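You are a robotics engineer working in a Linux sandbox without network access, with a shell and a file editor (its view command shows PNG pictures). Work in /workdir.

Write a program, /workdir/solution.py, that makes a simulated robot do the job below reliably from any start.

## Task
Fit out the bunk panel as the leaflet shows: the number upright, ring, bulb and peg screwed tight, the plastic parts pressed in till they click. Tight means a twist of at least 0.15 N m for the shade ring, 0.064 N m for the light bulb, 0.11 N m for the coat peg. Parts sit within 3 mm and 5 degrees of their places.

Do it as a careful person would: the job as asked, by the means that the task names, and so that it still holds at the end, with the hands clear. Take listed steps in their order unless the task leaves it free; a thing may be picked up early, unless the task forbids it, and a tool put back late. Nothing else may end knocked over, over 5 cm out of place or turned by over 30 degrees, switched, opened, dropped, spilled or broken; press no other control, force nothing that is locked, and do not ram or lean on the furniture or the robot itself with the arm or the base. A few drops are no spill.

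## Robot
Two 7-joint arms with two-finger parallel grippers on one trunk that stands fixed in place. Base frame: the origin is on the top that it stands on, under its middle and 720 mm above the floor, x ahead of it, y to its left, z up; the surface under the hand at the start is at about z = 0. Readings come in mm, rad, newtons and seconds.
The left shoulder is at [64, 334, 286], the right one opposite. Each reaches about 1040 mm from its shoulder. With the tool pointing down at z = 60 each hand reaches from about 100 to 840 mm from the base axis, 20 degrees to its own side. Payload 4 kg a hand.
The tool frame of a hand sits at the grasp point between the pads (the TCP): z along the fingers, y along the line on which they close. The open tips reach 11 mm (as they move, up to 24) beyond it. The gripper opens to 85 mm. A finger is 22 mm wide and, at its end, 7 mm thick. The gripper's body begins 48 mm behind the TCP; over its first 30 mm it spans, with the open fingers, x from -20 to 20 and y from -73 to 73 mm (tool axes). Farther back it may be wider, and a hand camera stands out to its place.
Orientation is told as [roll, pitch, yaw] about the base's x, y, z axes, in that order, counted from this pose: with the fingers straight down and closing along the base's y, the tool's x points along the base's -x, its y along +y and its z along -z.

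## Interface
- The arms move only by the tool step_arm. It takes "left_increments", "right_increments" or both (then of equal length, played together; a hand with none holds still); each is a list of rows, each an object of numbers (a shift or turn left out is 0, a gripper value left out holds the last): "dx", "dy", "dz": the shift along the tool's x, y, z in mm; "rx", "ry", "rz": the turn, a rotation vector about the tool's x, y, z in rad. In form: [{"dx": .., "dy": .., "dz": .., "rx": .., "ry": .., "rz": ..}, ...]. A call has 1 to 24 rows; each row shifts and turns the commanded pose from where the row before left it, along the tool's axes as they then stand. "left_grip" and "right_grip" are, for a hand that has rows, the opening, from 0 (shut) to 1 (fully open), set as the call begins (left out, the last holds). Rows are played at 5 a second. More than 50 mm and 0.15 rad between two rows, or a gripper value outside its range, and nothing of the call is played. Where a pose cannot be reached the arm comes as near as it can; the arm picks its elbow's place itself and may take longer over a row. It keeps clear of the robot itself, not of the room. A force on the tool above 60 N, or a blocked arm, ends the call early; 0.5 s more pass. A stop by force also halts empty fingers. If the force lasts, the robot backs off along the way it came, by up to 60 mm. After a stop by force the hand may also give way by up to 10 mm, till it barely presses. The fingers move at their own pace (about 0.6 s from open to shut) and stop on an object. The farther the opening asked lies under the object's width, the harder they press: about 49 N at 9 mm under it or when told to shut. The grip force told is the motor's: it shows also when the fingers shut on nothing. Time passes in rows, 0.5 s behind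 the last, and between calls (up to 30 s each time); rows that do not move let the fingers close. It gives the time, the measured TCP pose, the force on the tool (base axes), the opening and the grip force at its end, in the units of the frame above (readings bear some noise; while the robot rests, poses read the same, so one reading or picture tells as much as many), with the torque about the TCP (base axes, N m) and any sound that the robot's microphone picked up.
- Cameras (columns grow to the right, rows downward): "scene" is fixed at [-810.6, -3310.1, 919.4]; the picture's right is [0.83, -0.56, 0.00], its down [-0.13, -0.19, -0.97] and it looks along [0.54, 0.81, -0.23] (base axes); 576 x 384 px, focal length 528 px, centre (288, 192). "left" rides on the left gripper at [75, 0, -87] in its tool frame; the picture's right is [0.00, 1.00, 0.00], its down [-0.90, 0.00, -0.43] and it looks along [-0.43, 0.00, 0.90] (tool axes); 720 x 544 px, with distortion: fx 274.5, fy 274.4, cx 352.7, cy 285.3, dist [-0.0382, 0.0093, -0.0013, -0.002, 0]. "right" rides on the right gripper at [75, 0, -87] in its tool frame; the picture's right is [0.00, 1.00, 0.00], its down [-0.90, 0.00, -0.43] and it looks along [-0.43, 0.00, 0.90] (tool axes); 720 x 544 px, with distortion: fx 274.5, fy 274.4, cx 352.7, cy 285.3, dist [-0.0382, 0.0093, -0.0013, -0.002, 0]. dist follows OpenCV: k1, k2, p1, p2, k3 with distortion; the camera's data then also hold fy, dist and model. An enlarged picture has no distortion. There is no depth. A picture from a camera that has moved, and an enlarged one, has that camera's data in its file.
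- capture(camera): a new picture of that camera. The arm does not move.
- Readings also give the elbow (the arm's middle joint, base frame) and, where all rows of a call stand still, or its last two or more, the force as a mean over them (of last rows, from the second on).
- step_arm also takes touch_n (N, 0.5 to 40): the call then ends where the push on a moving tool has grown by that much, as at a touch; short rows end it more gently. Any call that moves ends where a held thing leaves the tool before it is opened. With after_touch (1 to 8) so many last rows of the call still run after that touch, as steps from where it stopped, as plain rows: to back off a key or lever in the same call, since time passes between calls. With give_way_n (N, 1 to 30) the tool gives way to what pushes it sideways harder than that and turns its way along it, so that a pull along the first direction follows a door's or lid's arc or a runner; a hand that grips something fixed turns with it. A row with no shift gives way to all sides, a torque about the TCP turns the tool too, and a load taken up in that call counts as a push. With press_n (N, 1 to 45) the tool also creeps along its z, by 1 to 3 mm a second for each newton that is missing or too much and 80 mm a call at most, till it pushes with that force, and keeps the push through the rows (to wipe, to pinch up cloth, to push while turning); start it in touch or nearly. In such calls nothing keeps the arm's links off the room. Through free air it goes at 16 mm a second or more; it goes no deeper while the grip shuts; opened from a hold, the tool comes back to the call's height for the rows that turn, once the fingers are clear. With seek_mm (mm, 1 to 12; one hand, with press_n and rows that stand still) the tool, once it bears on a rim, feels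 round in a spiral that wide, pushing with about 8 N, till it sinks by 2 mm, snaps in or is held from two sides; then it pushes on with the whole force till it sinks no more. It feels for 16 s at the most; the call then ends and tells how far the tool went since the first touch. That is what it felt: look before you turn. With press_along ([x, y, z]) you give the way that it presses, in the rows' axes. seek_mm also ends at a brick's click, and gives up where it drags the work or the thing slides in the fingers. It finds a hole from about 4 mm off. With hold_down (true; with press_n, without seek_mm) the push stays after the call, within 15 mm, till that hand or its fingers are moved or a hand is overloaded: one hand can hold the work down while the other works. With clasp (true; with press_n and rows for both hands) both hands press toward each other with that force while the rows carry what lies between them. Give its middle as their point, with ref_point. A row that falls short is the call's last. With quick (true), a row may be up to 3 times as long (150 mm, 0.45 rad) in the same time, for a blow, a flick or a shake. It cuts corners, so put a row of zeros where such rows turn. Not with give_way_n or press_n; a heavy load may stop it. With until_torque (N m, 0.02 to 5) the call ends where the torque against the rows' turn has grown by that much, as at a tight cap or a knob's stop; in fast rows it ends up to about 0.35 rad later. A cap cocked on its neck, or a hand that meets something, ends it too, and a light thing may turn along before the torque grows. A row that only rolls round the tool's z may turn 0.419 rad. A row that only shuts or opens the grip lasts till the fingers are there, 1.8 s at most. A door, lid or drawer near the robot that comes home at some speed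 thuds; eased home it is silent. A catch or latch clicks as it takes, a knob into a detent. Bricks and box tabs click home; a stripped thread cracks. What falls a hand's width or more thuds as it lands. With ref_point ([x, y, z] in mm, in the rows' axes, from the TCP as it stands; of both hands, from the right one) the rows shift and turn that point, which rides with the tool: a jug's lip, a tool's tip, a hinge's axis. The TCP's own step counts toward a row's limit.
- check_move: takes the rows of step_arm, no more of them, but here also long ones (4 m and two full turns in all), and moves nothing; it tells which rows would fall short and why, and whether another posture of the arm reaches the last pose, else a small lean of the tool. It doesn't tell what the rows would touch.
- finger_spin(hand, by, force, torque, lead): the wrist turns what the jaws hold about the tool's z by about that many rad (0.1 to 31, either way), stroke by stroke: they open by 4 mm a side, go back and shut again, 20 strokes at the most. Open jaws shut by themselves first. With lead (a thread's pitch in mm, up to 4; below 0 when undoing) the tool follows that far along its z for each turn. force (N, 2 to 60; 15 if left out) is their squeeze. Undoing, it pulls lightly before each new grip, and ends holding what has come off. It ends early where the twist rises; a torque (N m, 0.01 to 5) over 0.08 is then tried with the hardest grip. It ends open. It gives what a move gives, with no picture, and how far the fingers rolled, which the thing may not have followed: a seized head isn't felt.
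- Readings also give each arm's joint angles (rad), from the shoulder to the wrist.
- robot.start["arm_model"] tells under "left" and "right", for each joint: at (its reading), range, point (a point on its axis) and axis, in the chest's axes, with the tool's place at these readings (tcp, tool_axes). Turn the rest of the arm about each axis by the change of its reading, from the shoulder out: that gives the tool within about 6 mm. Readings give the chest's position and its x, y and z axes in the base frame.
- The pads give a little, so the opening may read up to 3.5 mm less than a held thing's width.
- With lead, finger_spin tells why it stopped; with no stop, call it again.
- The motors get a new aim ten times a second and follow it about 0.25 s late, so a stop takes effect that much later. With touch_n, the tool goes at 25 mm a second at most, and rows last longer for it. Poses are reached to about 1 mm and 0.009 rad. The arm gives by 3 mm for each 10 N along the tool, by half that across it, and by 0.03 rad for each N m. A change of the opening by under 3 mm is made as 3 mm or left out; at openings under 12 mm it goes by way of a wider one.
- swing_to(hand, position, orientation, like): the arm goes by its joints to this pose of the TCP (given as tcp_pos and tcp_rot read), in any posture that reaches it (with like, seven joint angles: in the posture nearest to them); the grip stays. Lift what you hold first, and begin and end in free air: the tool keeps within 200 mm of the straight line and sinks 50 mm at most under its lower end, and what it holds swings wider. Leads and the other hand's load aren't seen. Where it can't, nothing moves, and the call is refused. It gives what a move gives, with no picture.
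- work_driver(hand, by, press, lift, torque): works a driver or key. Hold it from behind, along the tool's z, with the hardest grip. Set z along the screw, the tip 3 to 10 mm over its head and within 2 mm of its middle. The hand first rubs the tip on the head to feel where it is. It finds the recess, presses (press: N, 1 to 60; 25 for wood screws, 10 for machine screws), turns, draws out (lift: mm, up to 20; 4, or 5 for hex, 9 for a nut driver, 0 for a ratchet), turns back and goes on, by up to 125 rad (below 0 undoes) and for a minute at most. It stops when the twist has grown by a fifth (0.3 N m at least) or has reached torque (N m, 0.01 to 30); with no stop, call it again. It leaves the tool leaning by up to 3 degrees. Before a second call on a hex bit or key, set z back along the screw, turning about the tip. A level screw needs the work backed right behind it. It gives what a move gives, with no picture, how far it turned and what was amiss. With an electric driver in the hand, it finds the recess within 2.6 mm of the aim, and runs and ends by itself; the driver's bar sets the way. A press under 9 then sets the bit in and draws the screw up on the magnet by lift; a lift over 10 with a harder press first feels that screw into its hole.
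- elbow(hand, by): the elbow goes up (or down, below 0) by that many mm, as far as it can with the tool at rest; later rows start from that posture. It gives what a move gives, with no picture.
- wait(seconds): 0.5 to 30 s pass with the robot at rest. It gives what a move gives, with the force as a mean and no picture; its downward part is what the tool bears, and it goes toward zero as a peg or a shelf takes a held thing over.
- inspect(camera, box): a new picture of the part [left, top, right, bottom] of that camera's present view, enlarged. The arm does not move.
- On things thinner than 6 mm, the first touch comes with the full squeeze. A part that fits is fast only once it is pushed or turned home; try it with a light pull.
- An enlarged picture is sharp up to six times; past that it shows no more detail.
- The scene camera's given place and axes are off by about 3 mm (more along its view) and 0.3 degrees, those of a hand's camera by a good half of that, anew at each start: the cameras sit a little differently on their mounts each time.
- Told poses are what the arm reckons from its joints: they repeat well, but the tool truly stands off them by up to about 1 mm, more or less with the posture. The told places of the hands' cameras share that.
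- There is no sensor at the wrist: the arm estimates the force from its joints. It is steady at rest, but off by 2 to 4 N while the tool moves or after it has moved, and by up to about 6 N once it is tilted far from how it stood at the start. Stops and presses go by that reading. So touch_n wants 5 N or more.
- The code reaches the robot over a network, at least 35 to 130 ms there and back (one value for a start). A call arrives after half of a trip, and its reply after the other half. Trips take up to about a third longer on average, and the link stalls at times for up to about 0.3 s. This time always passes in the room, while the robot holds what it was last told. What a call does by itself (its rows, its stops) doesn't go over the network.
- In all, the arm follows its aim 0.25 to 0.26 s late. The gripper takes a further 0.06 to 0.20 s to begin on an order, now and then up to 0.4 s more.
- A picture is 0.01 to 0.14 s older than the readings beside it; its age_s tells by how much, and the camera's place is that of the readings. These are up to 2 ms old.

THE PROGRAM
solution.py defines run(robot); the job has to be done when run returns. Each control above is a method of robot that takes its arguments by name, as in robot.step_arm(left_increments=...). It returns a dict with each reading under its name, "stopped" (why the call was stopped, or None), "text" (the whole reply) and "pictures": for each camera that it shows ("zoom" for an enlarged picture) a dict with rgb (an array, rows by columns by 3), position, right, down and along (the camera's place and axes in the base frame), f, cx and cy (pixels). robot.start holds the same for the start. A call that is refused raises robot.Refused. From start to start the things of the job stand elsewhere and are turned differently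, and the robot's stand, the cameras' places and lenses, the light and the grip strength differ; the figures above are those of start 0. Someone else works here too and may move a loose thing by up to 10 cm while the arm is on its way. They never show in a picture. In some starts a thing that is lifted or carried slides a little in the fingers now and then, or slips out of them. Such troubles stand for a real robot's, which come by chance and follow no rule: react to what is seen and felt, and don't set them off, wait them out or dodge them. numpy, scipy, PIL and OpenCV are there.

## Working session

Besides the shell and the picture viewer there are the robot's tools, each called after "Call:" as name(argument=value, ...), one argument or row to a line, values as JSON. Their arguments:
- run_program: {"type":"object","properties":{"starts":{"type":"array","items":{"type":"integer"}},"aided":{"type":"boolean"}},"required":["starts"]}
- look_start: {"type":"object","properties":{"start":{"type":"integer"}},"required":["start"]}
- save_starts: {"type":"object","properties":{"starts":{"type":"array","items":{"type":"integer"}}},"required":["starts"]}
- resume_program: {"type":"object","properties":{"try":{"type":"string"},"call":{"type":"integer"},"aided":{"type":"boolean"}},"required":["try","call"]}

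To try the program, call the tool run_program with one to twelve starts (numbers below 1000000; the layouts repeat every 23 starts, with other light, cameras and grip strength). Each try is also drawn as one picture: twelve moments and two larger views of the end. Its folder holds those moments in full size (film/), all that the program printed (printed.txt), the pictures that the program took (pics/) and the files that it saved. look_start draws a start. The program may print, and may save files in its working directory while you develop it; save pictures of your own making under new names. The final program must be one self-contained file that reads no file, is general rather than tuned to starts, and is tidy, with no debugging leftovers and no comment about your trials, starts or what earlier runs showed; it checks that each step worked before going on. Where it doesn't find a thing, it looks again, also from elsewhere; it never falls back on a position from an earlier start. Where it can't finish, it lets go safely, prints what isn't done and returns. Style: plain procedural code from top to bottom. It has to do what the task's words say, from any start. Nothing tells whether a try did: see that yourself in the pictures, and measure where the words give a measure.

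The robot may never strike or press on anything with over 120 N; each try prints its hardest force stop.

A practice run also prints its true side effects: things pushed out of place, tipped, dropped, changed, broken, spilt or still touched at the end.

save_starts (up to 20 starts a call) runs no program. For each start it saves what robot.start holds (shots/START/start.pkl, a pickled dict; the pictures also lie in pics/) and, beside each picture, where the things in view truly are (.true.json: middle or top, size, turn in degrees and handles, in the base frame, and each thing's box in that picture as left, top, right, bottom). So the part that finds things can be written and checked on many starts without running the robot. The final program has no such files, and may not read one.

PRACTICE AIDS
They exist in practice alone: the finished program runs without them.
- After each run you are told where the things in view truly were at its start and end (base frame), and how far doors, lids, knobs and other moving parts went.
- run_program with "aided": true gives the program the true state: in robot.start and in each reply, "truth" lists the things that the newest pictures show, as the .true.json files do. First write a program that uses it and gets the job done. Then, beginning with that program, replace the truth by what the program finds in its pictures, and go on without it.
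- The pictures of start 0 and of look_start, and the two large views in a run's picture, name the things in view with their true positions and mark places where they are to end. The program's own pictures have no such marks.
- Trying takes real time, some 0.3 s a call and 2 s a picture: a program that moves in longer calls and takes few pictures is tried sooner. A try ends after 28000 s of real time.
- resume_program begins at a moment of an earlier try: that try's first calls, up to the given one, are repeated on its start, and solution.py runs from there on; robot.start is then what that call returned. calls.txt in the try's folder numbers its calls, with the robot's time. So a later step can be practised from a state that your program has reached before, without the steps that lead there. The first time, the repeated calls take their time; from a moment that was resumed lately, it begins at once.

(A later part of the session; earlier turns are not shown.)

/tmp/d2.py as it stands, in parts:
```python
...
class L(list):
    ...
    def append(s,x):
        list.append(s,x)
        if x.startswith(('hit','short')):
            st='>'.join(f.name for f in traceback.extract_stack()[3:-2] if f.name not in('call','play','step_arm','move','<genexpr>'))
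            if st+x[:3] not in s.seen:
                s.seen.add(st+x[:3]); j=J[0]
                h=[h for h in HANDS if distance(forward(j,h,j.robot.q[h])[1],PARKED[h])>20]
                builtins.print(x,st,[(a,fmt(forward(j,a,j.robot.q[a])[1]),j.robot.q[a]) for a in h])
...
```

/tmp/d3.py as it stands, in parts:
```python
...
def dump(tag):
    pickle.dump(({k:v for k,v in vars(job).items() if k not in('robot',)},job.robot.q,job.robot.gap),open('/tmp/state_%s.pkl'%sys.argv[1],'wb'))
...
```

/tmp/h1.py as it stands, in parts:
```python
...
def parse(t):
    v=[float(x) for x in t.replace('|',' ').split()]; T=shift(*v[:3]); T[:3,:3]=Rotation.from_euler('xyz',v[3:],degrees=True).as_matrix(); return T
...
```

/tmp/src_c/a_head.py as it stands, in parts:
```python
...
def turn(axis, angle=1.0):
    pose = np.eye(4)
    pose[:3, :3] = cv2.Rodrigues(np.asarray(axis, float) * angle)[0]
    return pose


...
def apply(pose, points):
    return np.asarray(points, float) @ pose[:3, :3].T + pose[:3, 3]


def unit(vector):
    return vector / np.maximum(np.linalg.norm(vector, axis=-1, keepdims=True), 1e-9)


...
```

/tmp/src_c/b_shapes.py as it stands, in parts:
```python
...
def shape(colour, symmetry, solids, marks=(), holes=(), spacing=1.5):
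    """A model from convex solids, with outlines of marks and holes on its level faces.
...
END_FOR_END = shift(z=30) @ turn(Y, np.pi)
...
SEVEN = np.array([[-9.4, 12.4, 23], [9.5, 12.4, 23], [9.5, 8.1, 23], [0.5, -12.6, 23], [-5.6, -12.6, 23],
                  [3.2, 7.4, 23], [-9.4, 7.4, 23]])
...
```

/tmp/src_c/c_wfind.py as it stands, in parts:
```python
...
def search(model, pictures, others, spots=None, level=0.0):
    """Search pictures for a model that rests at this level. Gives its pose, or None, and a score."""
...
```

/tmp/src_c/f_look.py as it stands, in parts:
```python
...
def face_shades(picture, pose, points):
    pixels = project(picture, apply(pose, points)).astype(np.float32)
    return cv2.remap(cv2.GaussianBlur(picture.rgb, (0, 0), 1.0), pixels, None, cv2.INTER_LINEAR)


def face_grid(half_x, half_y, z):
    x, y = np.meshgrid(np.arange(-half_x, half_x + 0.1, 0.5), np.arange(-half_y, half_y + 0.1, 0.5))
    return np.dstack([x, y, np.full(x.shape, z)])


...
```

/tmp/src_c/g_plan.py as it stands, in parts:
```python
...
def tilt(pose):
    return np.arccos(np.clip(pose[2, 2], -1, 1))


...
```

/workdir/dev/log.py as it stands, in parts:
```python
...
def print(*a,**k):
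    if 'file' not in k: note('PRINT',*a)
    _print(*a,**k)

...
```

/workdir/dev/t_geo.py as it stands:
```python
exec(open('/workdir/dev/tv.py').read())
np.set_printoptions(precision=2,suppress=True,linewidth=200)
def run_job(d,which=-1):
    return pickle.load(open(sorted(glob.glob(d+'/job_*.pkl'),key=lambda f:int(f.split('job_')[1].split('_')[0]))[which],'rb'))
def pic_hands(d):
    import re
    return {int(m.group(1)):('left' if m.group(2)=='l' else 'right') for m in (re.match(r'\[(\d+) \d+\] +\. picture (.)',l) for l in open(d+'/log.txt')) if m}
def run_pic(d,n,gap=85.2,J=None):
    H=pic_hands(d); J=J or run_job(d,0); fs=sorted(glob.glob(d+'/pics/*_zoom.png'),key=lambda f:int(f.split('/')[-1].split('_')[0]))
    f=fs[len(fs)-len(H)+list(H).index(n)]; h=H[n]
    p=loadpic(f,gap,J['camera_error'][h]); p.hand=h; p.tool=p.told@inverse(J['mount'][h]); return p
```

View /workdir/v/a.png

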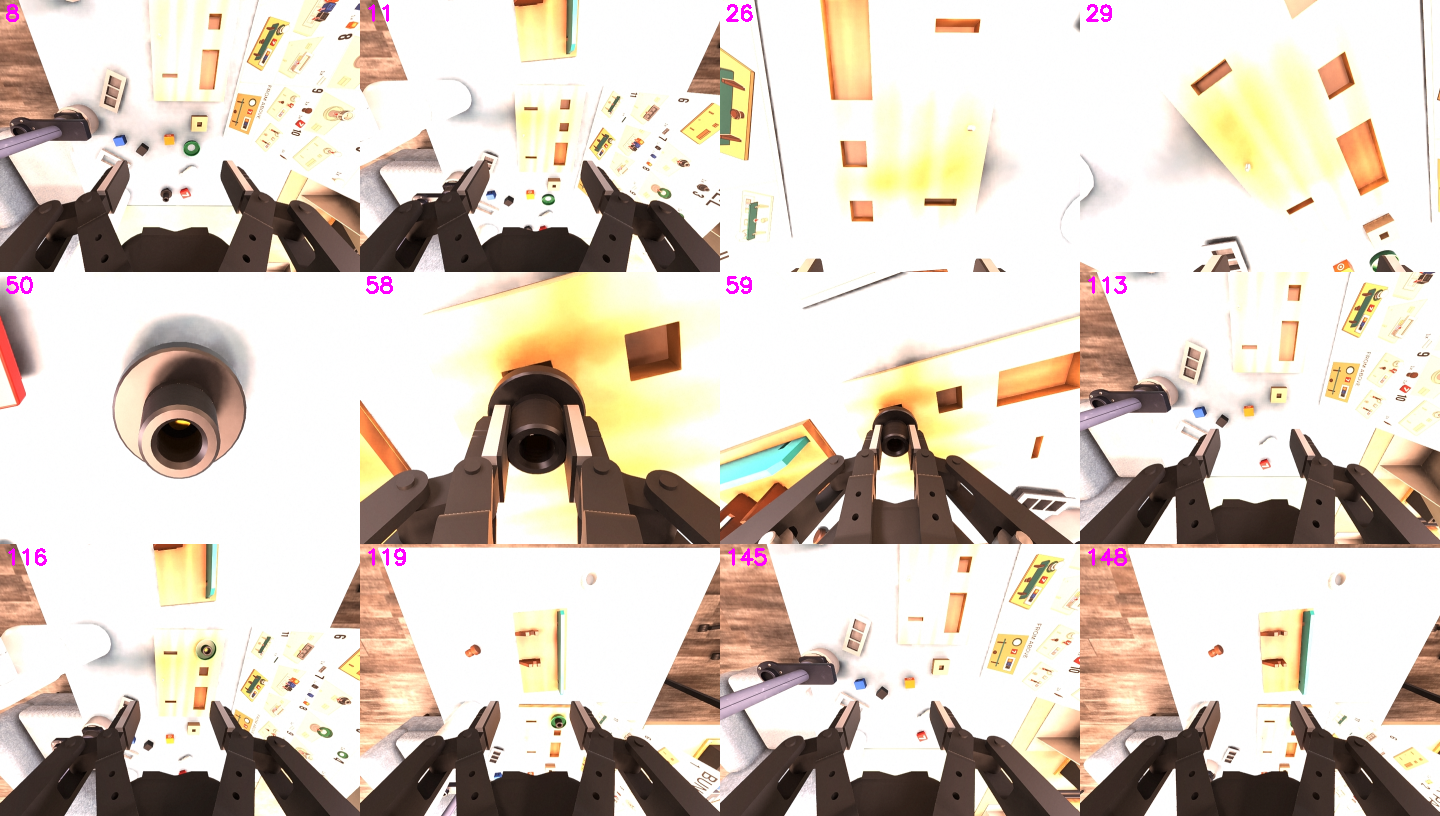

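```bash
cd /workdir && cat > /tmp/v3.py <<'EOF'
import cv2,numpy as np,glob
ds=['034_start97','028_start74','021_start51','033_start85']
W=np.zeros((2*272,4*360,3),np.uint8)
for i,d in enumerate(ds):
    for k,h in enumerate(('left','right')):
        m=cv2.imread('runs/%s/pics/000_%s.png'%(d,h)); print(d,h,m.reshape(-1,3).mean(axis=0)[::-1].round(),np.median(m.reshape(-1,3),axis=0)[::-1],(m.min(axis=2)>250).mean().round(2))
        W[272*k:272*k+272,360*i:360*i+360]=cv2.resize(m,(360,272),interpolation=cv2.INTER_AREA)
cv2.imwrite('v/a.png',W)
EOF
python3 /tmp/v3.py
```

```text
034_start97 left [200. 187. 172.] [254. 253. 211.] 0.41
034_start97 right [151. 160. 157.] [164. 191. 194.] 0.0
028_start74 left [153. 156. 149.] [186. 179. 152.] 0.04
028_start74 right [158. 164. 156.] [176. 192. 185.] 0.04
021_start51 left [113. 113. 107.] [126. 122. 102.] 0.0
021_start51 right [149. 159. 156.] [165. 192. 190.] 0.0
033_start85 left [134. 141. 135.] [152. 152. 140.] 0.04
033_start85 right [158. 169. 167.] [174. 205. 201.] 0.07
```

View /workdir/v/a.png

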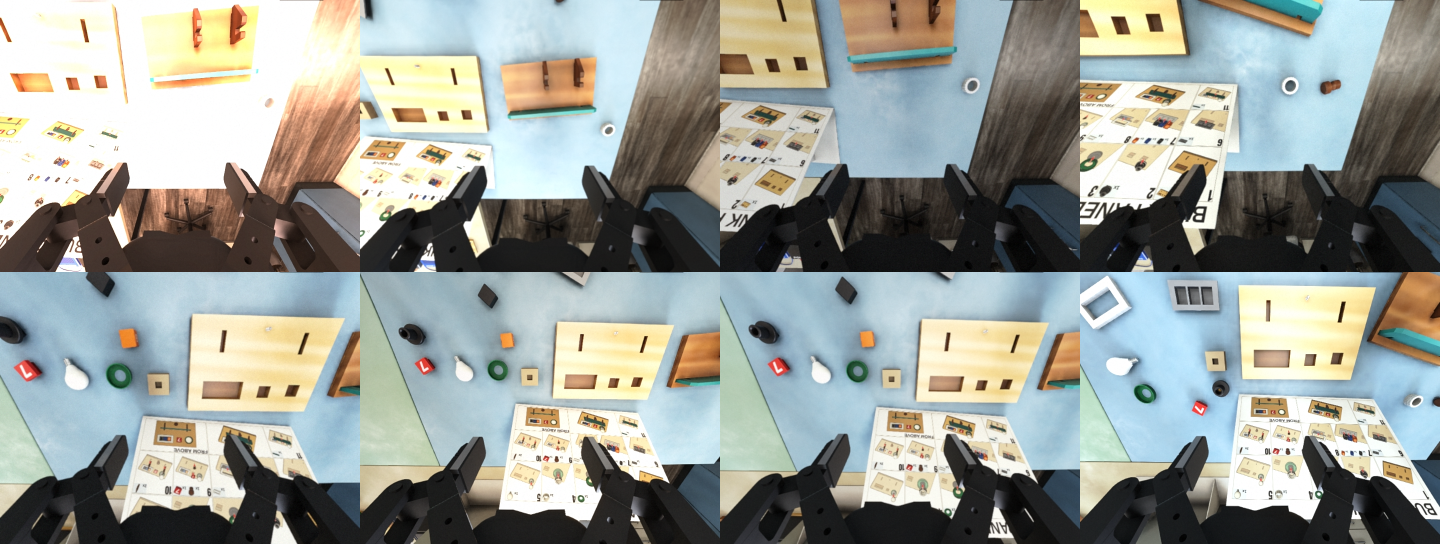

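Call:
save_starts(
  starts=[1017,1040,1063,1086,1109,1132,1155,1178,1201,1224,1000,1001,1002,1003,1004,1005,1006,1007,1008,1009],
)

```text
shots/1017: start.pkl, pics/000_scene.true.json, pics/000_right.true.json, pics/000_left.true.json
shots/1040: start.pkl, pics/000_scene.true.json, pics/000_right.true.json, pics/000_left.true.json
shots/1063: start.pkl, pics/000_scene.true.json, pics/000_right.true.json, pics/000_left.true.json
shots/1086: start.pkl, pics/000_scene.true.json, pics/000_right.true.json, pics/000_left.true.json
shots/1109: start.pkl, pics/000_scene.true.json, pics/000_right.true.json, pics/000_left.true.json
shots/1132: start.pkl, pics/000_scene.true.json, pics/000_right.true.json, pics/000_left.true.json
shots/1155: start.pkl, pics/000_scene.true.json, pics/000_right.true.json, pics/000_left.true.json
shots/1178: start.pkl, pics/000_scene.true.json, pics/000_right.true.json, pics/000_left.true.json
shots/1201: start.pkl, pics/000_scene.true.json, pics/000_right.true.json, pics/000_left.true.json
shots/1224: start.pkl, pics/000_scene.true.json, pics/000_right.true.json, pics/000_left.true.json
shots/1000: start.pkl, pics/000_scene.true.json, pics/000_right.true.json, pics/000_left.true.json
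shots/1001: start.pkl, pics/000_scene.true.json, pics/000_right.true.json, pics/000_left.true.json
shots/1002: start.pkl, pics/000_scene.true.json, pics/000_right.true.json, pics/000_left.true.json
shots/1003: start.pkl, pics/000_scene.true.json, pics/000_right.true.json, pics/000_left.true.json
shots/1004: start.pkl, pics/000_scene.true.json, pics/000_right.true.json, pics/000_left.true.json
shots/1005: start.pkl, pics/000_scene.true.json, pics/000_right.true.json, pics/000_left.true.json
shots/1006: start.pkl, pics/000_scene.true.json, pics/000_right.true.json, pics/000_left.true.json
shots/1007: start.pkl, pics/000_scene.true.json, pics/000_right.true.json, pics/000_left.true.json
shots/1008: start.pkl, pics/000_scene.true.json, pics/000_right.true.json, pics/000_left.true.json
shots/1009: start.pkl, pics/000_scene.true.json, pics/000_right.true.json, pics/000_left.true.json
```

```bash
cd /workdir && cat > /tmp/expo.py <<'EOF'
import cv2,numpy as np,glob,re,os,sys
rows={}
for f in glob.glob('shots/*/pics/*_left.png')+glob.glob('runs/*/pics/000_left.png'):
    s=int(re.search(r'(?:shots/|start)(\d+)',f)[1])
    if s in rows: continue
    r=[]
    for h in ('left','right'):
        m=cv2.imread(f.replace('left',h))
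        if m is None: break
        r+=[int(m.mean()),int(100*(m.min(axis=2)>250).mean()),int(np.percentile(m,95))]
    if len(r)==6: rows[s]=r
A=np.array(list(rows.values())); print(len(rows),'starts; pct of mean left',np.percentile(A[:,0],[0,5,50,95,100]),'right',np.percentile(A[:,3],[0,5,50,95,100]))
for s,r in sorted(rows.items()):
    if r[1]>9 or r[4]>9 or r[2]<185 or r[5]<185: print(s,'layout',s%23,r)
EOF
python3 /tmp/expo.py
```

```text
117 starts; pct of mean left [ 78.  113.8 133.  154.2 186. ] right [117.  132.2 155.  174.2 181. ]
10 layout 10 [99, 0, 183, 164, 0, 235]
23 layout 0 [78, 0, 144, 168, 2, 254]
97 layout 5 [186, 41, 255, 156, 0, 246]
```

Call:
save_starts(
  starts=[1010,1011,1012,1013,1014,1015,1016,1018,1019,1020,1021,1022,1023,1024,1025,1026,1027,1028,1029,1030],
)

```text
shots/1010: start.pkl, pics/000_scene.true.json, pics/000_right.true.json, pics/000_left.true.json
shots/1011: start.pkl, pics/000_scene.true.json, pics/000_right.true.json, pics/000_left.true.json
shots/1012: start.pkl, pics/000_scene.true.json, pics/000_right.true.json, pics/000_left.true.json
shots/1013: start.pkl, pics/000_scene.true.json, pics/000_right.true.json, pics/000_left.true.json
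shots/1014: start.pkl, pics/000_scene.true.json, pics/000_right.true.json, pics/000_left.true.json
shots/1015: start.pkl, pics/000_scene.true.json, pics/000_right.true.json, pics/000_left.true.json
shots/1016: start.pkl, pics/000_scene.true.json, pics/000_right.true.json, pics/000_left.true.json
shots/1018: start.pkl, pics/000_scene.true.json, pics/000_right.true.json, pics/000_left.true.json
shots/1019: start.pkl, pics/000_scene.true.json, pics/000_right.true.json, pics/000_left.true.json
shots/1020: start.pkl, pics/000_scene.true.json, pics/000_right.true.json, pics/000_left.true.json
shots/1021: start.pkl, pics/000_scene.true.json, pics/000_right.true.json, pics/000_left.true.json
shots/1022: start.pkl, pics/000_scene.true.json, pics/000_right.true.json, pics/000_left.true.json
shots/1023: start.pkl, pics/000_scene.true.json, pics/000_right.true.json, pics/000_left.true.json
shots/1024: start.pkl, pics/000_scene.true.json, pics/000_right.true.json, pics/000_left.true.json
shots/1025: start.pkl, pics/000_scene.true.json, pics/000_right.true.json, pics/000_left.true.json
shots/1026: start.pkl, pics/000_scene.true.json, pics/000_right.true.json, pics/000_left.true.json
shots/1027: start.pkl, pics/000_scene.true.json, pics/000_right.true.json, pics/000_left.true.json
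shots/1028: start.pkl, pics/000_scene.true.json, pics/000_right.true.json, pics/000_left.true.json
shots/1029: start.pkl, pics/000_scene.true.json, pics/000_right.true.json, pics/000_left.true.json
shots/1030: start.pkl, pics/000_scene.true.json, pics/000_right.true.json, pics/000_left.true.json
```

Call:
save_starts(
  starts=[1031,1032,1033,1034,1035,1036,1037,1038,1039,1041,1042,1043,1044,1045,1046,1047,1048,1049,1050,1051],
)

```text
shots/1031: start.pkl, pics/000_scene.true.json, pics/000_right.true.json, pics/000_left.true.json
shots/1032: start.pkl, pics/000_scene.true.json, pics/000_right.true.json, pics/000_left.true.json
shots/1033: start.pkl, pics/000_scene.true.json, pics/000_right.true.json, pics/000_left.true.json
shots/1034: start.pkl, pics/000_scene.true.json, pics/000_right.true.json, pics/000_left.true.json
shots/1035: start.pkl, pics/000_scene.true.json, pics/000_right.true.json, pics/000_left.true.json
shots/1036: start.pkl, pics/000_scene.true.json, pics/000_right.true.json, pics/000_left.true.json
shots/1037: start.pkl, pics/000_scene.true.json, pics/000_right.true.json, pics/000_left.true.json
shots/1038: start.pkl, pics/000_scene.true.json, pics/000_right.true.json, pics/000_left.true.json
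shots/1039: start.pkl, pics/000_scene.true.json, pics/000_right.true.json, pics/000_left.true.json
shots/1041: start.pkl, pics/000_scene.true.json, pics/000_right.true.json, pics/000_left.true.json
shots/1042: start.pkl, pics/000_scene.true.json, pics/000_right.true.json, pics/000_left.true.json
shots/1043: start.pkl, pics/000_scene.true.json, pics/000_right.true.json, pics/000_left.true.json
shots/1044: start.pkl, pics/000_scene.true.json, pics/000_right.true.json, pics/000_left.true.json
shots/1045: start.pkl, pics/000_scene.true.json, pics/000_right.true.json, pics/000_left.true.json
shots/1046: start.pkl, pics/000_scene.true.json, pics/000_right.true.json, pics/000_left.true.json
shots/1047: start.pkl, pics/000_scene.true.json, pics/000_right.true.json, pics/000_left.true.json
shots/1048: start.pkl, pics/000_scene.true.json, pics/000_right.true.json, pics/000_left.true.json
shots/1049: start.pkl, pics/000_scene.true.json, pics/000_right.true.json, pics/000_left.true.json
shots/1050: start.pkl, pics/000_scene.true.json, pics/000_right.true.json, pics/000_left.true.json
shots/1051: start.pkl, pics/000_scene.true.json, pics/000_right.true.json, pics/000_left.true.json
```

Call:
save_starts(
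  starts=[1052,1053,1054,1055,1056,1057,1058,1059,1060,1061,1062,1064,1065,1066,1067,1068,1069,1070,1071,1072],
)

```text
shots/1052: start.pkl, pics/000_scene.true.json, pics/000_right.true.json, pics/000_left.true.json
shots/1053: start.pkl, pics/000_scene.true.json, pics/000_right.true.json, pics/000_left.true.json
shots/1054: start.pkl, pics/000_scene.true.json, pics/000_right.true.json, pics/000_left.true.json
shots/1055: start.pkl, pics/000_scene.true.json, pics/000_right.true.json, pics/000_left.true.json
shots/1056: start.pkl, pics/000_scene.true.json, pics/000_right.true.json, pics/000_left.true.json
shots/1057: start.pkl, pics/000_scene.true.json, pics/000_right.true.json, pics/000_left.true.json
shots/1058: start.pkl, pics/000_scene.true.json, pics/000_right.true.json, pics/000_left.true.json
shots/1059: start.pkl, pics/000_scene.true.json, pics/000_right.true.json, pics/000_left.true.json
shots/1060: start.pkl, pics/000_scene.true.json, pics/000_right.true.json, pics/000_left.true.json
shots/1061: start.pkl, pics/000_scene.true.json, pics/000_right.true.json, pics/000_left.true.json
shots/1062: start.pkl, pics/000_scene.true.json, pics/000_right.true.json, pics/000_left.true.json
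shots/1064: start.pkl, pics/000_scene.true.json, pics/000_right.true.json, pics/000_left.true.json
shots/1065: start.pkl, pics/000_scene.true.json, pics/000_right.true.json, pics/000_left.true.json
shots/1066: start.pkl, pics/000_scene.true.json, pics/000_right.true.json, pics/000_left.true.json
shots/1067: start.pkl, pics/000_scene.true.json, pics/000_right.true.json, pics/000_left.true.json
shots/1068: start.pkl, pics/000_scene.true.json, pics/000_right.true.json, pics/000_left.true.json
shots/1069: start.pkl, pics/000_scene.true.json, pics/000_right.true.json, pics/000_left.true.json
shots/1070: start.pkl, pics/000_scene.true.json, pics/000_right.true.json, pics/000_left.true.json
shots/1071: start.pkl, pics/000_scene.true.json, pics/000_right.true.json, pics/000_left.true.json
shots/1072: start.pkl, pics/000_scene.true.json, pics/000_right.true.json, pics/000_left.true.json
```

Call:
save_starts(
  starts=[1073,1074,1075,1076,1077,1078,1079,1080,1081,1082,1083,1084,1085,1087,1088,1089,1090,1091,1092,1093],
)

```text
shots/1073: start.pkl, pics/000_scene.true.json, pics/000_right.true.json, pics/000_left.true.json
shots/1074: start.pkl, pics/000_scene.true.json, pics/000_right.true.json, pics/000_left.true.json
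shots/1075: start.pkl, pics/000_scene.true.json, pics/000_right.true.json, pics/000_left.true.json
shots/1076: start.pkl, pics/000_scene.true.json, pics/000_right.true.json, pics/000_left.true.json
shots/1077: start.pkl, pics/000_scene.true.json, pics/000_right.true.json, pics/000_left.true.json
shots/1078: start.pkl, pics/000_scene.true.json, pics/000_right.true.json, pics/000_left.true.json
shots/1079: start.pkl, pics/000_scene.true.json, pics/000_right.true.json, pics/000_left.true.json
shots/1080: start.pkl, pics/000_scene.true.json, pics/000_right.true.json, pics/000_left.true.json
shots/1081: start.pkl, pics/000_scene.true.json, pics/000_right.true.json, pics/000_left.true.json
shots/1082: start.pkl, pics/000_scene.true.json, pics/000_right.true.json, pics/000_left.true.json
shots/1083: start.pkl, pics/000_scene.true.json, pics/000_right.true.json, pics/000_left.true.json
shots/1084: start.pkl, pics/000_scene.true.json, pics/000_right.true.json, pics/000_left.true.json
shots/1085: start.pkl, pics/000_scene.true.json, pics/000_right.true.json, pics/000_left.true.json
shots/1087: start.pkl, pics/000_scene.true.json, pics/000_right.true.json, pics/000_left.true.json
shots/1088: start.pkl, pics/000_scene.true.json, pics/000_right.true.json, pics/000_left.true.json
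shots/1089: start.pkl, pics/000_scene.true.json, pics/000_right.true.json, pics/000_left.true.json
shots/1090: start.pkl, pics/000_scene.true.json, pics/000_right.true.json, pics/000_left.true.json
shots/1091: start.pkl, pics/000_scene.true.json, pics/000_right.true.json, pics/000_left.true.json
shots/1092: start.pkl, pics/000_scene.true.json, pics/000_right.true.json, pics/000_left.true.json
shots/1093: start.pkl, pics/000_scene.true.json, pics/000_right.true.json, pics/000_left.true.json
```

```bash
cd /workdir && python3 /tmp/expo.py; sed -n '/first_look/,/missing/p' runs/034_start97/log.txt | head -24 | cut -c1-150
```

```text
197 starts; pct of mean left [ 78.  112.8 134.  155.  186. ] right [117.  130.  156.  175.2 187. ]
10 layout 10 [99, 0, 183, 164, 0, 235]
23 layout 0 [78, 0, 144, 168, 2, 254]
97 layout 5 [186, 41, 255, 156, 0, 246]
1064 layout 6 [116, 0, 226, 184, 10, 255]
[39 92] first_look 
   leaflet (524.0 -496.3 -0.4 | -0.1 -0.0 -0.1)
   panel (339.8 212.7 0.0 | 0.0 0.0 -90.6)
   block (322.4 548.5 -0.5 | -0.0 0.4 -85.0)
   ledge (372.2 552.2 3.5 | -0.2 0.5 -84.9)
   left bracket (274.3 615.2 3.7 | -0.1 0.5 -84.8)
   right bracket (281.1 535.1 3.4 | -0.0 0.5 -84.3)
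   cover (70.7 -160.7 1.1 | 0.1 -0.1 145.4)
   frame (119.3 86.9 -1.3 | -0.1 0.2 65.9)
   shade (357.3 -100.8 -0.1 | -0.0 0.0 21.5)
   tile (342.7 -306.4 1.3 | 0.0 0.0 24.9)
   holder (263.6 -308.3 0.5 | 0.0 0.0 30.5)
   orange module (279.9 -64.4 -3.0 | -0.0 0.0 94.3)
   blue module (110.6 -54.2 12.5 | -72.5 89.9 -151.2)
   black module (196.8 -112.9 12.5 | 137.9 90.0 -82.3)
   stand (374.9 -8.1 0.9 | -0.1 0.1 -0.3)
   bulb (316.7 -215.7 6.5 | -0.0 71.0 26.3)
   ring (479.6 -29.3 16.5 | -5.3 90.0 -99.2)
   peg (117.7 565.0 39.9 | -180.0 -0.0 145.0)
{'left': '(-1.2 0.1 0.3 | -0.0 -0.1 -0.1)', 'right': '(-0.0 0.0 1.4 | -0.1 0.0 -0.0)'} missing [] cpu 46.6
```

```bash
cd /workdir && cat > /tmp/t7.py <<'EOF'
exec(open('/tmp/h1.py').read().split("def held_cases")[0])
def like(pose,picture,sig):
    grid=face_grid(15,15,23); figure=np.zeros(grid.shape[:2],np.float32)
    cv2.fillPoly(figure,[np.rint(2*SEVEN[:,:2]+30).astype(np.int32)],1)
    hp=(lambda a:a-cv2.GaussianBlur(a,(0,0),sig)) if sig else (lambda a:a)
    return np.array([np.corrcoef(hp(face_shades(picture,pose@turn(Z,i*np.pi/2),grid)[...,1]).ravel(),hp(figure).ravel())[0,1] for i in range(4)])
R=[]
for d in sorted(glob.glob('runs/02[38]_*')+glob.glob('runs/03[34]_*')):
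    J=run_job(d,0)
    for l in open(d+'/log.txt'):
        m=re.match(r'\[(\d+) \d+\] seen_again tile True .*-> \(([^)]*)\)',l)
        if m:
            pose=parse(m[2])
            if tilt(pose)>0.2: continue
            p=run_pic(d,int(m[1]),85.2,J); r=[like(pose,p,s) for s in (0,12,8,5)]
            R.append((d[-3:],m[1],[x.argmax() for x in r],[np.sort(x)[::-1][:2] for x in r]))
print(len(R),'disagree',[(a,b) for a,b,c,_ in R if len(set(c))>1])
A=np.array([r[3] for r in R])
for k,s in enumerate((0,12,8,5)): print(s,'best',np.percentile(A[:,k,0],[0,5,15,50]),'second',np.percentile(A[:,k,1],[50,95,100]))
for r in sorted(R,key=lambda r:r[3][2][0])[:4]: print(r)
EOF
python3 /tmp/t7.py 2>&1 | cut -c1-220; python3 dev/lg.py 034_start94 | grep -B14 -A3 "PRINT Trying again: the orange" | cut -c1-170;  python3 dev/lg.py 034_start98 | grep -B4 -A6 "PRINT Trying" | cut -c1-170
```

```text
100 disagree []
0 best [0.5  0.55 0.63 0.87] second [0.09 0.22 0.23]
12 best [0.79 0.8  0.82 0.85] second [-0.06 -0.01  0.01]
8 best [0.73 0.78 0.79 0.82] second [-0.07 -0.04 -0.03]
5 best [0.58 0.65 0.69 0.74] second [-0.04 -0.03 -0.01]
('t98', '516', [np.int64(2), np.int64(2), np.int64(2), np.int64(2)], [array([0.84, 0.09]), array([ 0.79, -0.05]), array([ 0.73, -0.06]), array([ 0.58, -0.04])])
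('t89', '543', [np.int64(2), np.int64(2), np.int64(2), np.int64(2)], [array([0.84, 0.11]), array([ 0.79, -0.04]), array([ 0.73, -0.06]), array([ 0.59, -0.04])])
('t98', '518', [np.int64(0), np.int64(0), np.int64(0), np.int64(0)], [array([0.85, 0.09]), array([ 0.8 , -0.05]), array([ 0.74, -0.06]), array([ 0.61, -0.04])])
('t69', '540', [np.int64(2), np.int64(2), np.int64(2), np.int64(2)], [array([0.86, 0.08]), array([ 0.82, -0.06]), array([ 0.77, -0.07]), array([ 0.64, -0.04])])
229  low_way 24 poses z 58 45 48 49 49 49 47 45
239  held orange module a0.96 (1.7 -0.2 -1 | -0.2 0.2 -0.1)
243 676s ===== orange module
247  seen_again orange module True a0.96 (460.9 -180.7 0.4 | 0 0 150)
247  plan_staging orange module left cost 6.5 open 48 lean 45/45 base None from (460.9 -180.7 30.4 | 180 0 -30) to (387 -232.5 12 | 30 90 0)
254  seen_again orange module True a0.94 (460.5 -180.4 30.4 | 180 0.2 -30)
261  seen_again orange module True a0.97 (460.9 -181 0.7 | 0 0 150)
261  plan_staging orange module left cost 6.5 open 48 lean 45/45 base None from (460.9 -181 30.7 | -180 0 -30) to (387 -232.5 12 | 30 90 0)
268  seen_again orange module True a0.93 (460.8 -180.4 30.7 | 180 0.2 -30)
275  seen_again orange module True a0.97 (461 -180.7 0.8 | 0 -0.2 150)
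275  plan_staging orange module left cost 6.5 open 48 lean 45/45 base None from (461.1 -180.7 30.8 | -180 0.2 -30) to (387 -232.5 12 | 30 90 0)
282  seen_again orange module True a0.94 (460.4 -180.8 30.6 | 180 0.2 -30)
289  seen_again orange module True a0.97 (460.9 -181 0.8 | 0 0 150)
289  approach TROUBLE the orange module could not be lined up
289  PRINT Trying again: the orange module could not be lined up.
296  best_match orange module [291,294,296] table 0.53 (460.5 -181 -0.1 | 0 0.2 -29.8) space 0.53 (460.4 -180.9 -0.1 | 0 -0.5 150.2) => 0.53
296  find_again orange module(460.5 -181 29.9 | 180 0.2 -29.8)
296 810s ===== orange module
156  seated bulb 0.88 (-0.6 0.1 0.8 | 0.2 -0.1 0.1)
156 499s ===== frame
156  plan_staging frame None
156  approach TROUBLE no way to take the frame
156  PRINT Trying again: no way to take the frame.
164  best_match frame [159,161,164] table 0.54 (95.4 -481.2 0.3 | -0.4 0.2 80.1) space 0.54 (95.6 -481.2 0.4 | -0.9 0.2 80.1) => 0.54
164  find_again frame(95.4 -481.2 0.3 | 0.4 -0.2 -99.9)
164 510s ===== frame
164  plan_staging frame right cost 3.6 open 20 lean 30/30 base None from (95.4 -481.2 0.3 | 0.4 -0.2 -99.9) to (340 -540 0 | 0 0 150)
167  seen_again frame True a0.81 (94.7 -481.2 0.3 | 0.4 0 -100)
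167  approach frame right cost 3.6 open 20 lean 30/30 base None from (94.7 -481.2 0.3 | 0.4 0 -100) to (340 -540 0 | 0 0 150)
```

```bash
cd /workdir && python3 dev/lg.py 034_start94 | sed -n '/===== orange/,/===== blue/p' | grep -a "seen_again\|look_from\|plan_stag\|=====\|seated" | cut -c1-150 | sed -n '1,5p;17,40p'; python3 - <<'EOF'
import cv2,numpy as np,glob
fs=sorted(glob.glob('/workdir/runs/034_start94/o*_seen_orange*'))
print([f.split('/')[-1][:4] for f in fs])
sel=[fs[0],fs[2],fs[3]]+fs[-5:]
W=np.zeros((544,1440,3),np.uint8)
for i,f in enumerate(sel):
    m=cv2.resize(cv2.imread(f),(360,272),interpolation=cv2.INTER_AREA); cv2.putText(m,f.split('/')[-1][:4],(5,20),0,0.7,(255,0,255),2)
    W[272*(i//4):272*(i//4)+272,360*(i%4):360*(i%4)+360]=m
cv2.imwrite('/workdir/v/a.png',W)
EOF
```

```text
218 629s ===== orange module
223  seen_again orange module True a0.95 (338.7 -180 12.7 | 75.5 89.9 72.3)
223  look_from_aside orange module True (338.7 -180 12.7 | 75.5 89.9 72.3)
223  plan_staging orange module right cost 8.3 open 48 lean 45/45 base None from (338.7 -180 12.7 | 75.5 89.9 72.3) to (460 -180 0 | 0 0 150)
225  seen_again orange module True a0.92 (338.2 -180 12.6 | 78.7 89.9 75.5)
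296 810s ===== orange module
296  plan_staging orange module left cost 6.5 open 48 lean 45/45 base None from (460.5 -181 29.9 | 180 0.2 -29.8) to (387 -232.5 12 | 30 90 0)
303  seen_again orange module True a0.93 (460.3 -180.1 30.3 | 180 0.2 -30)
310  seen_again orange module True a0.97 (461 -180.7 0.6 | 0 0 150)
310  plan_staging orange module left cost 6.5 open 48 lean 45/45 base None from (461 -180.8 30.6 | -180 0 -30) to (387 -232.5 12 | 30 90 0)
317  seen_again orange module True a0.94 (460.6 -180.6 30.6 | -180 0.2 -30)
324  seen_again orange module True a0.97 (461.5 -180.6 0.8 | 0 0 150)
324  plan_staging orange module left cost 6.5 open 48 lean 45/45 base None from (461.5 -180.6 30.8 | -180 0 -30) to (387 -232.5 12 | 30 90 0)
331  seen_again orange module True a0.94 (460.9 -179.6 30.5 | -180 0.1 -30)
338  seen_again orange module True a0.96 (460.2 -181.3 0.7 | 0 -0.1 150)
377  seated orange module 0.85 (-0.2 0.1 0.6 | 0.1 0.1 0)
377 982s ===== blue module
['o223', 'o225', 'o247', 'o254', 'o261', 'o268', 'o275', 'o282', 'o289', 'o303', 'o310', 'o317', 'o324', 'o331', 'o338']
```

View /workdir/v/a.png

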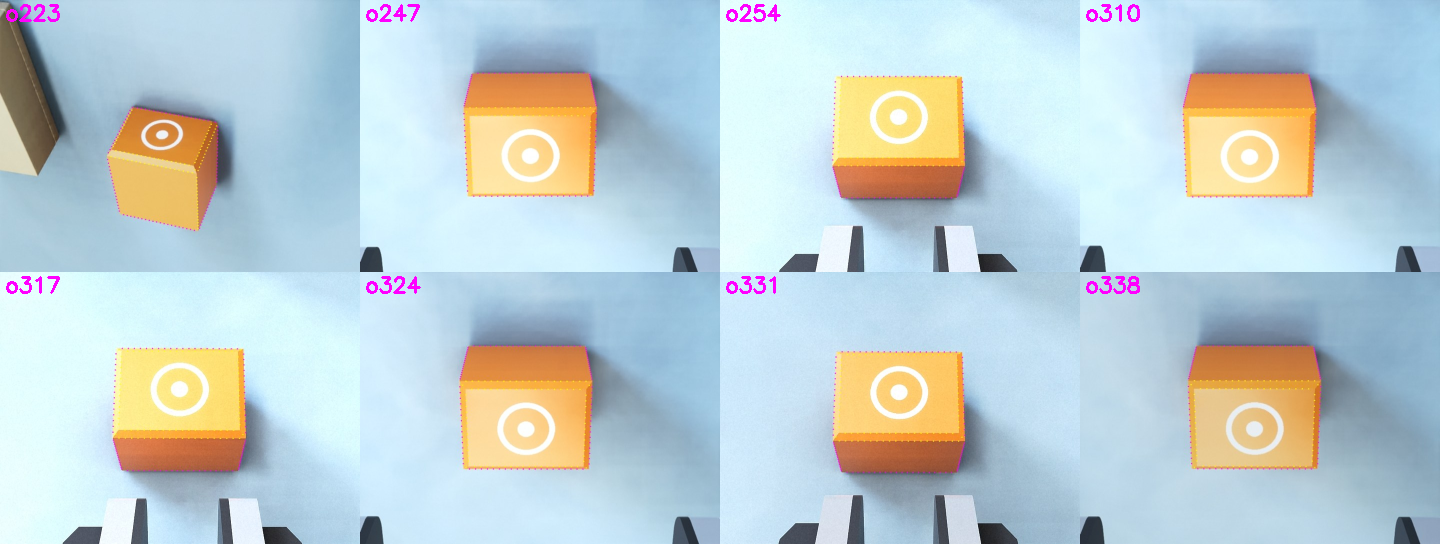

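```bash
cd /workdir && cat > /tmp/t8.py <<'EOF'
exec(open('/tmp/h1.py').read().split("def held_cases")[0])
R=[]
for d in sorted(glob.glob('runs/02[138]_*')+glob.glob('runs/03[34]_*')):
    J=run_job(d,0)
    for l in open(d+'/log.txt'):
        m=re.match(r'\[(\d+) \d+\] seen_again (\w+) module True .*-> \(([^)]*)\)',l)
        if m:
            pose=parse(m[3]); p=run_pic(d,int(m[1]),85.2,J)
            for end in (pose,pose@END_FOR_END):
                c=unit(p.pose[:3,3]-apply(end,30*Z))@end[:3,2]
                if c>0.45:
                    raw=face_shades(p,end,face_grid(7,11,30)); s=np.log(raw+25); s-=cv2.GaussianBlur(s,(0,0),5)
                    R.append((d[-3:],int(m[1]),m[2],float(np.percentile(np.abs(s).max(axis=2),97)),c,abs(pose[2,2])>0.7,raw))
pickle.dump(R,open('/tmp/faces.pkl','wb'))
for name in ('orange','blue','black'):
    v=np.sort([r[3] for r in R if r[2]==name]); lo=v[v<0.3]; hi=v[v>=0.3]
    print(name,len(lo),'blank top',lo[-6:].round(2),'median',np.median(lo).round(2),len(hi),'marked low',hi[:8].round(2),'median',np.median(hi).round(2))
EOF
python3 /tmp/t8.py 2>&1 | cut -c1-220
```

```text
orange 59 blank top [0.07 0.07 0.2  0.28 0.29 0.3 ] median 0.05 177 marked low [0.33 0.36 0.38 0.38 0.39 0.39 0.4  0.4 ] median 1.01
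blue 35 blank top [0.06 0.06 0.06 0.06 0.06 0.07] median 0.04 163 marked low [0.47 0.48 0.48 0.5  0.5  0.51 0.54 0.54] median 1.06
black 34 blank top [0.05 0.05 0.06 0.06 0.06 0.07] median 0.04 121 marked low [0.41 0.47 0.49 0.49 0.54 0.56 0.59 0.65] median 1.07
```

```bash
cd /workdir; ls; wc -l src/*.py; cat mk.sh; cat dev/ed.py
```

```text
dev
log.txt
mk.sh
pics
runs
shots
solution.py
src
start0
summ.py
summ.txt
v
    89 src/a_head.py
   167 src/b_shapes.py
   182 src/c_vision.py
   203 src/c_wfind.py
   143 src/d_kin.py
   278 src/e_travel.py
   229 src/f_look.py
   246 src/g_plan.py
   390 src/h_handle.py
   233 src/i_fit.py
  2160 total
#!/bin/bash
cd /workdir; cat src/*.py dev/log.py "$@" > solution.py; python3 -c "import solution"
def sub(f,*pairs):
    f='/workdir/'+(f if '.' in f else 'src/'+f+'.py'); s=open(f).read()
    for a,b in pairs:
        assert a in s,(f,a)
        s=s.replace(a,b)
    open(f,'w').write(s)
def redef(f,name,new):
    """replace the top-level function `name` by new text"""
    import re
    f='/workdir/'+(f if '.' in f else 'src/'+f+'.py'); s=open(f).read(); a=s.index('def %s('%name)
    m=re.search(r'\n\n\n(?=\S)',s[a:]); b=a+m.start() if m else len(s.rstrip('\n'))
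    s=s[:a]+new.strip('\n')+s[b:] if new.strip() else s[:a].rstrip('\n')+s[b:]
    open(f,'w').write(s)
```

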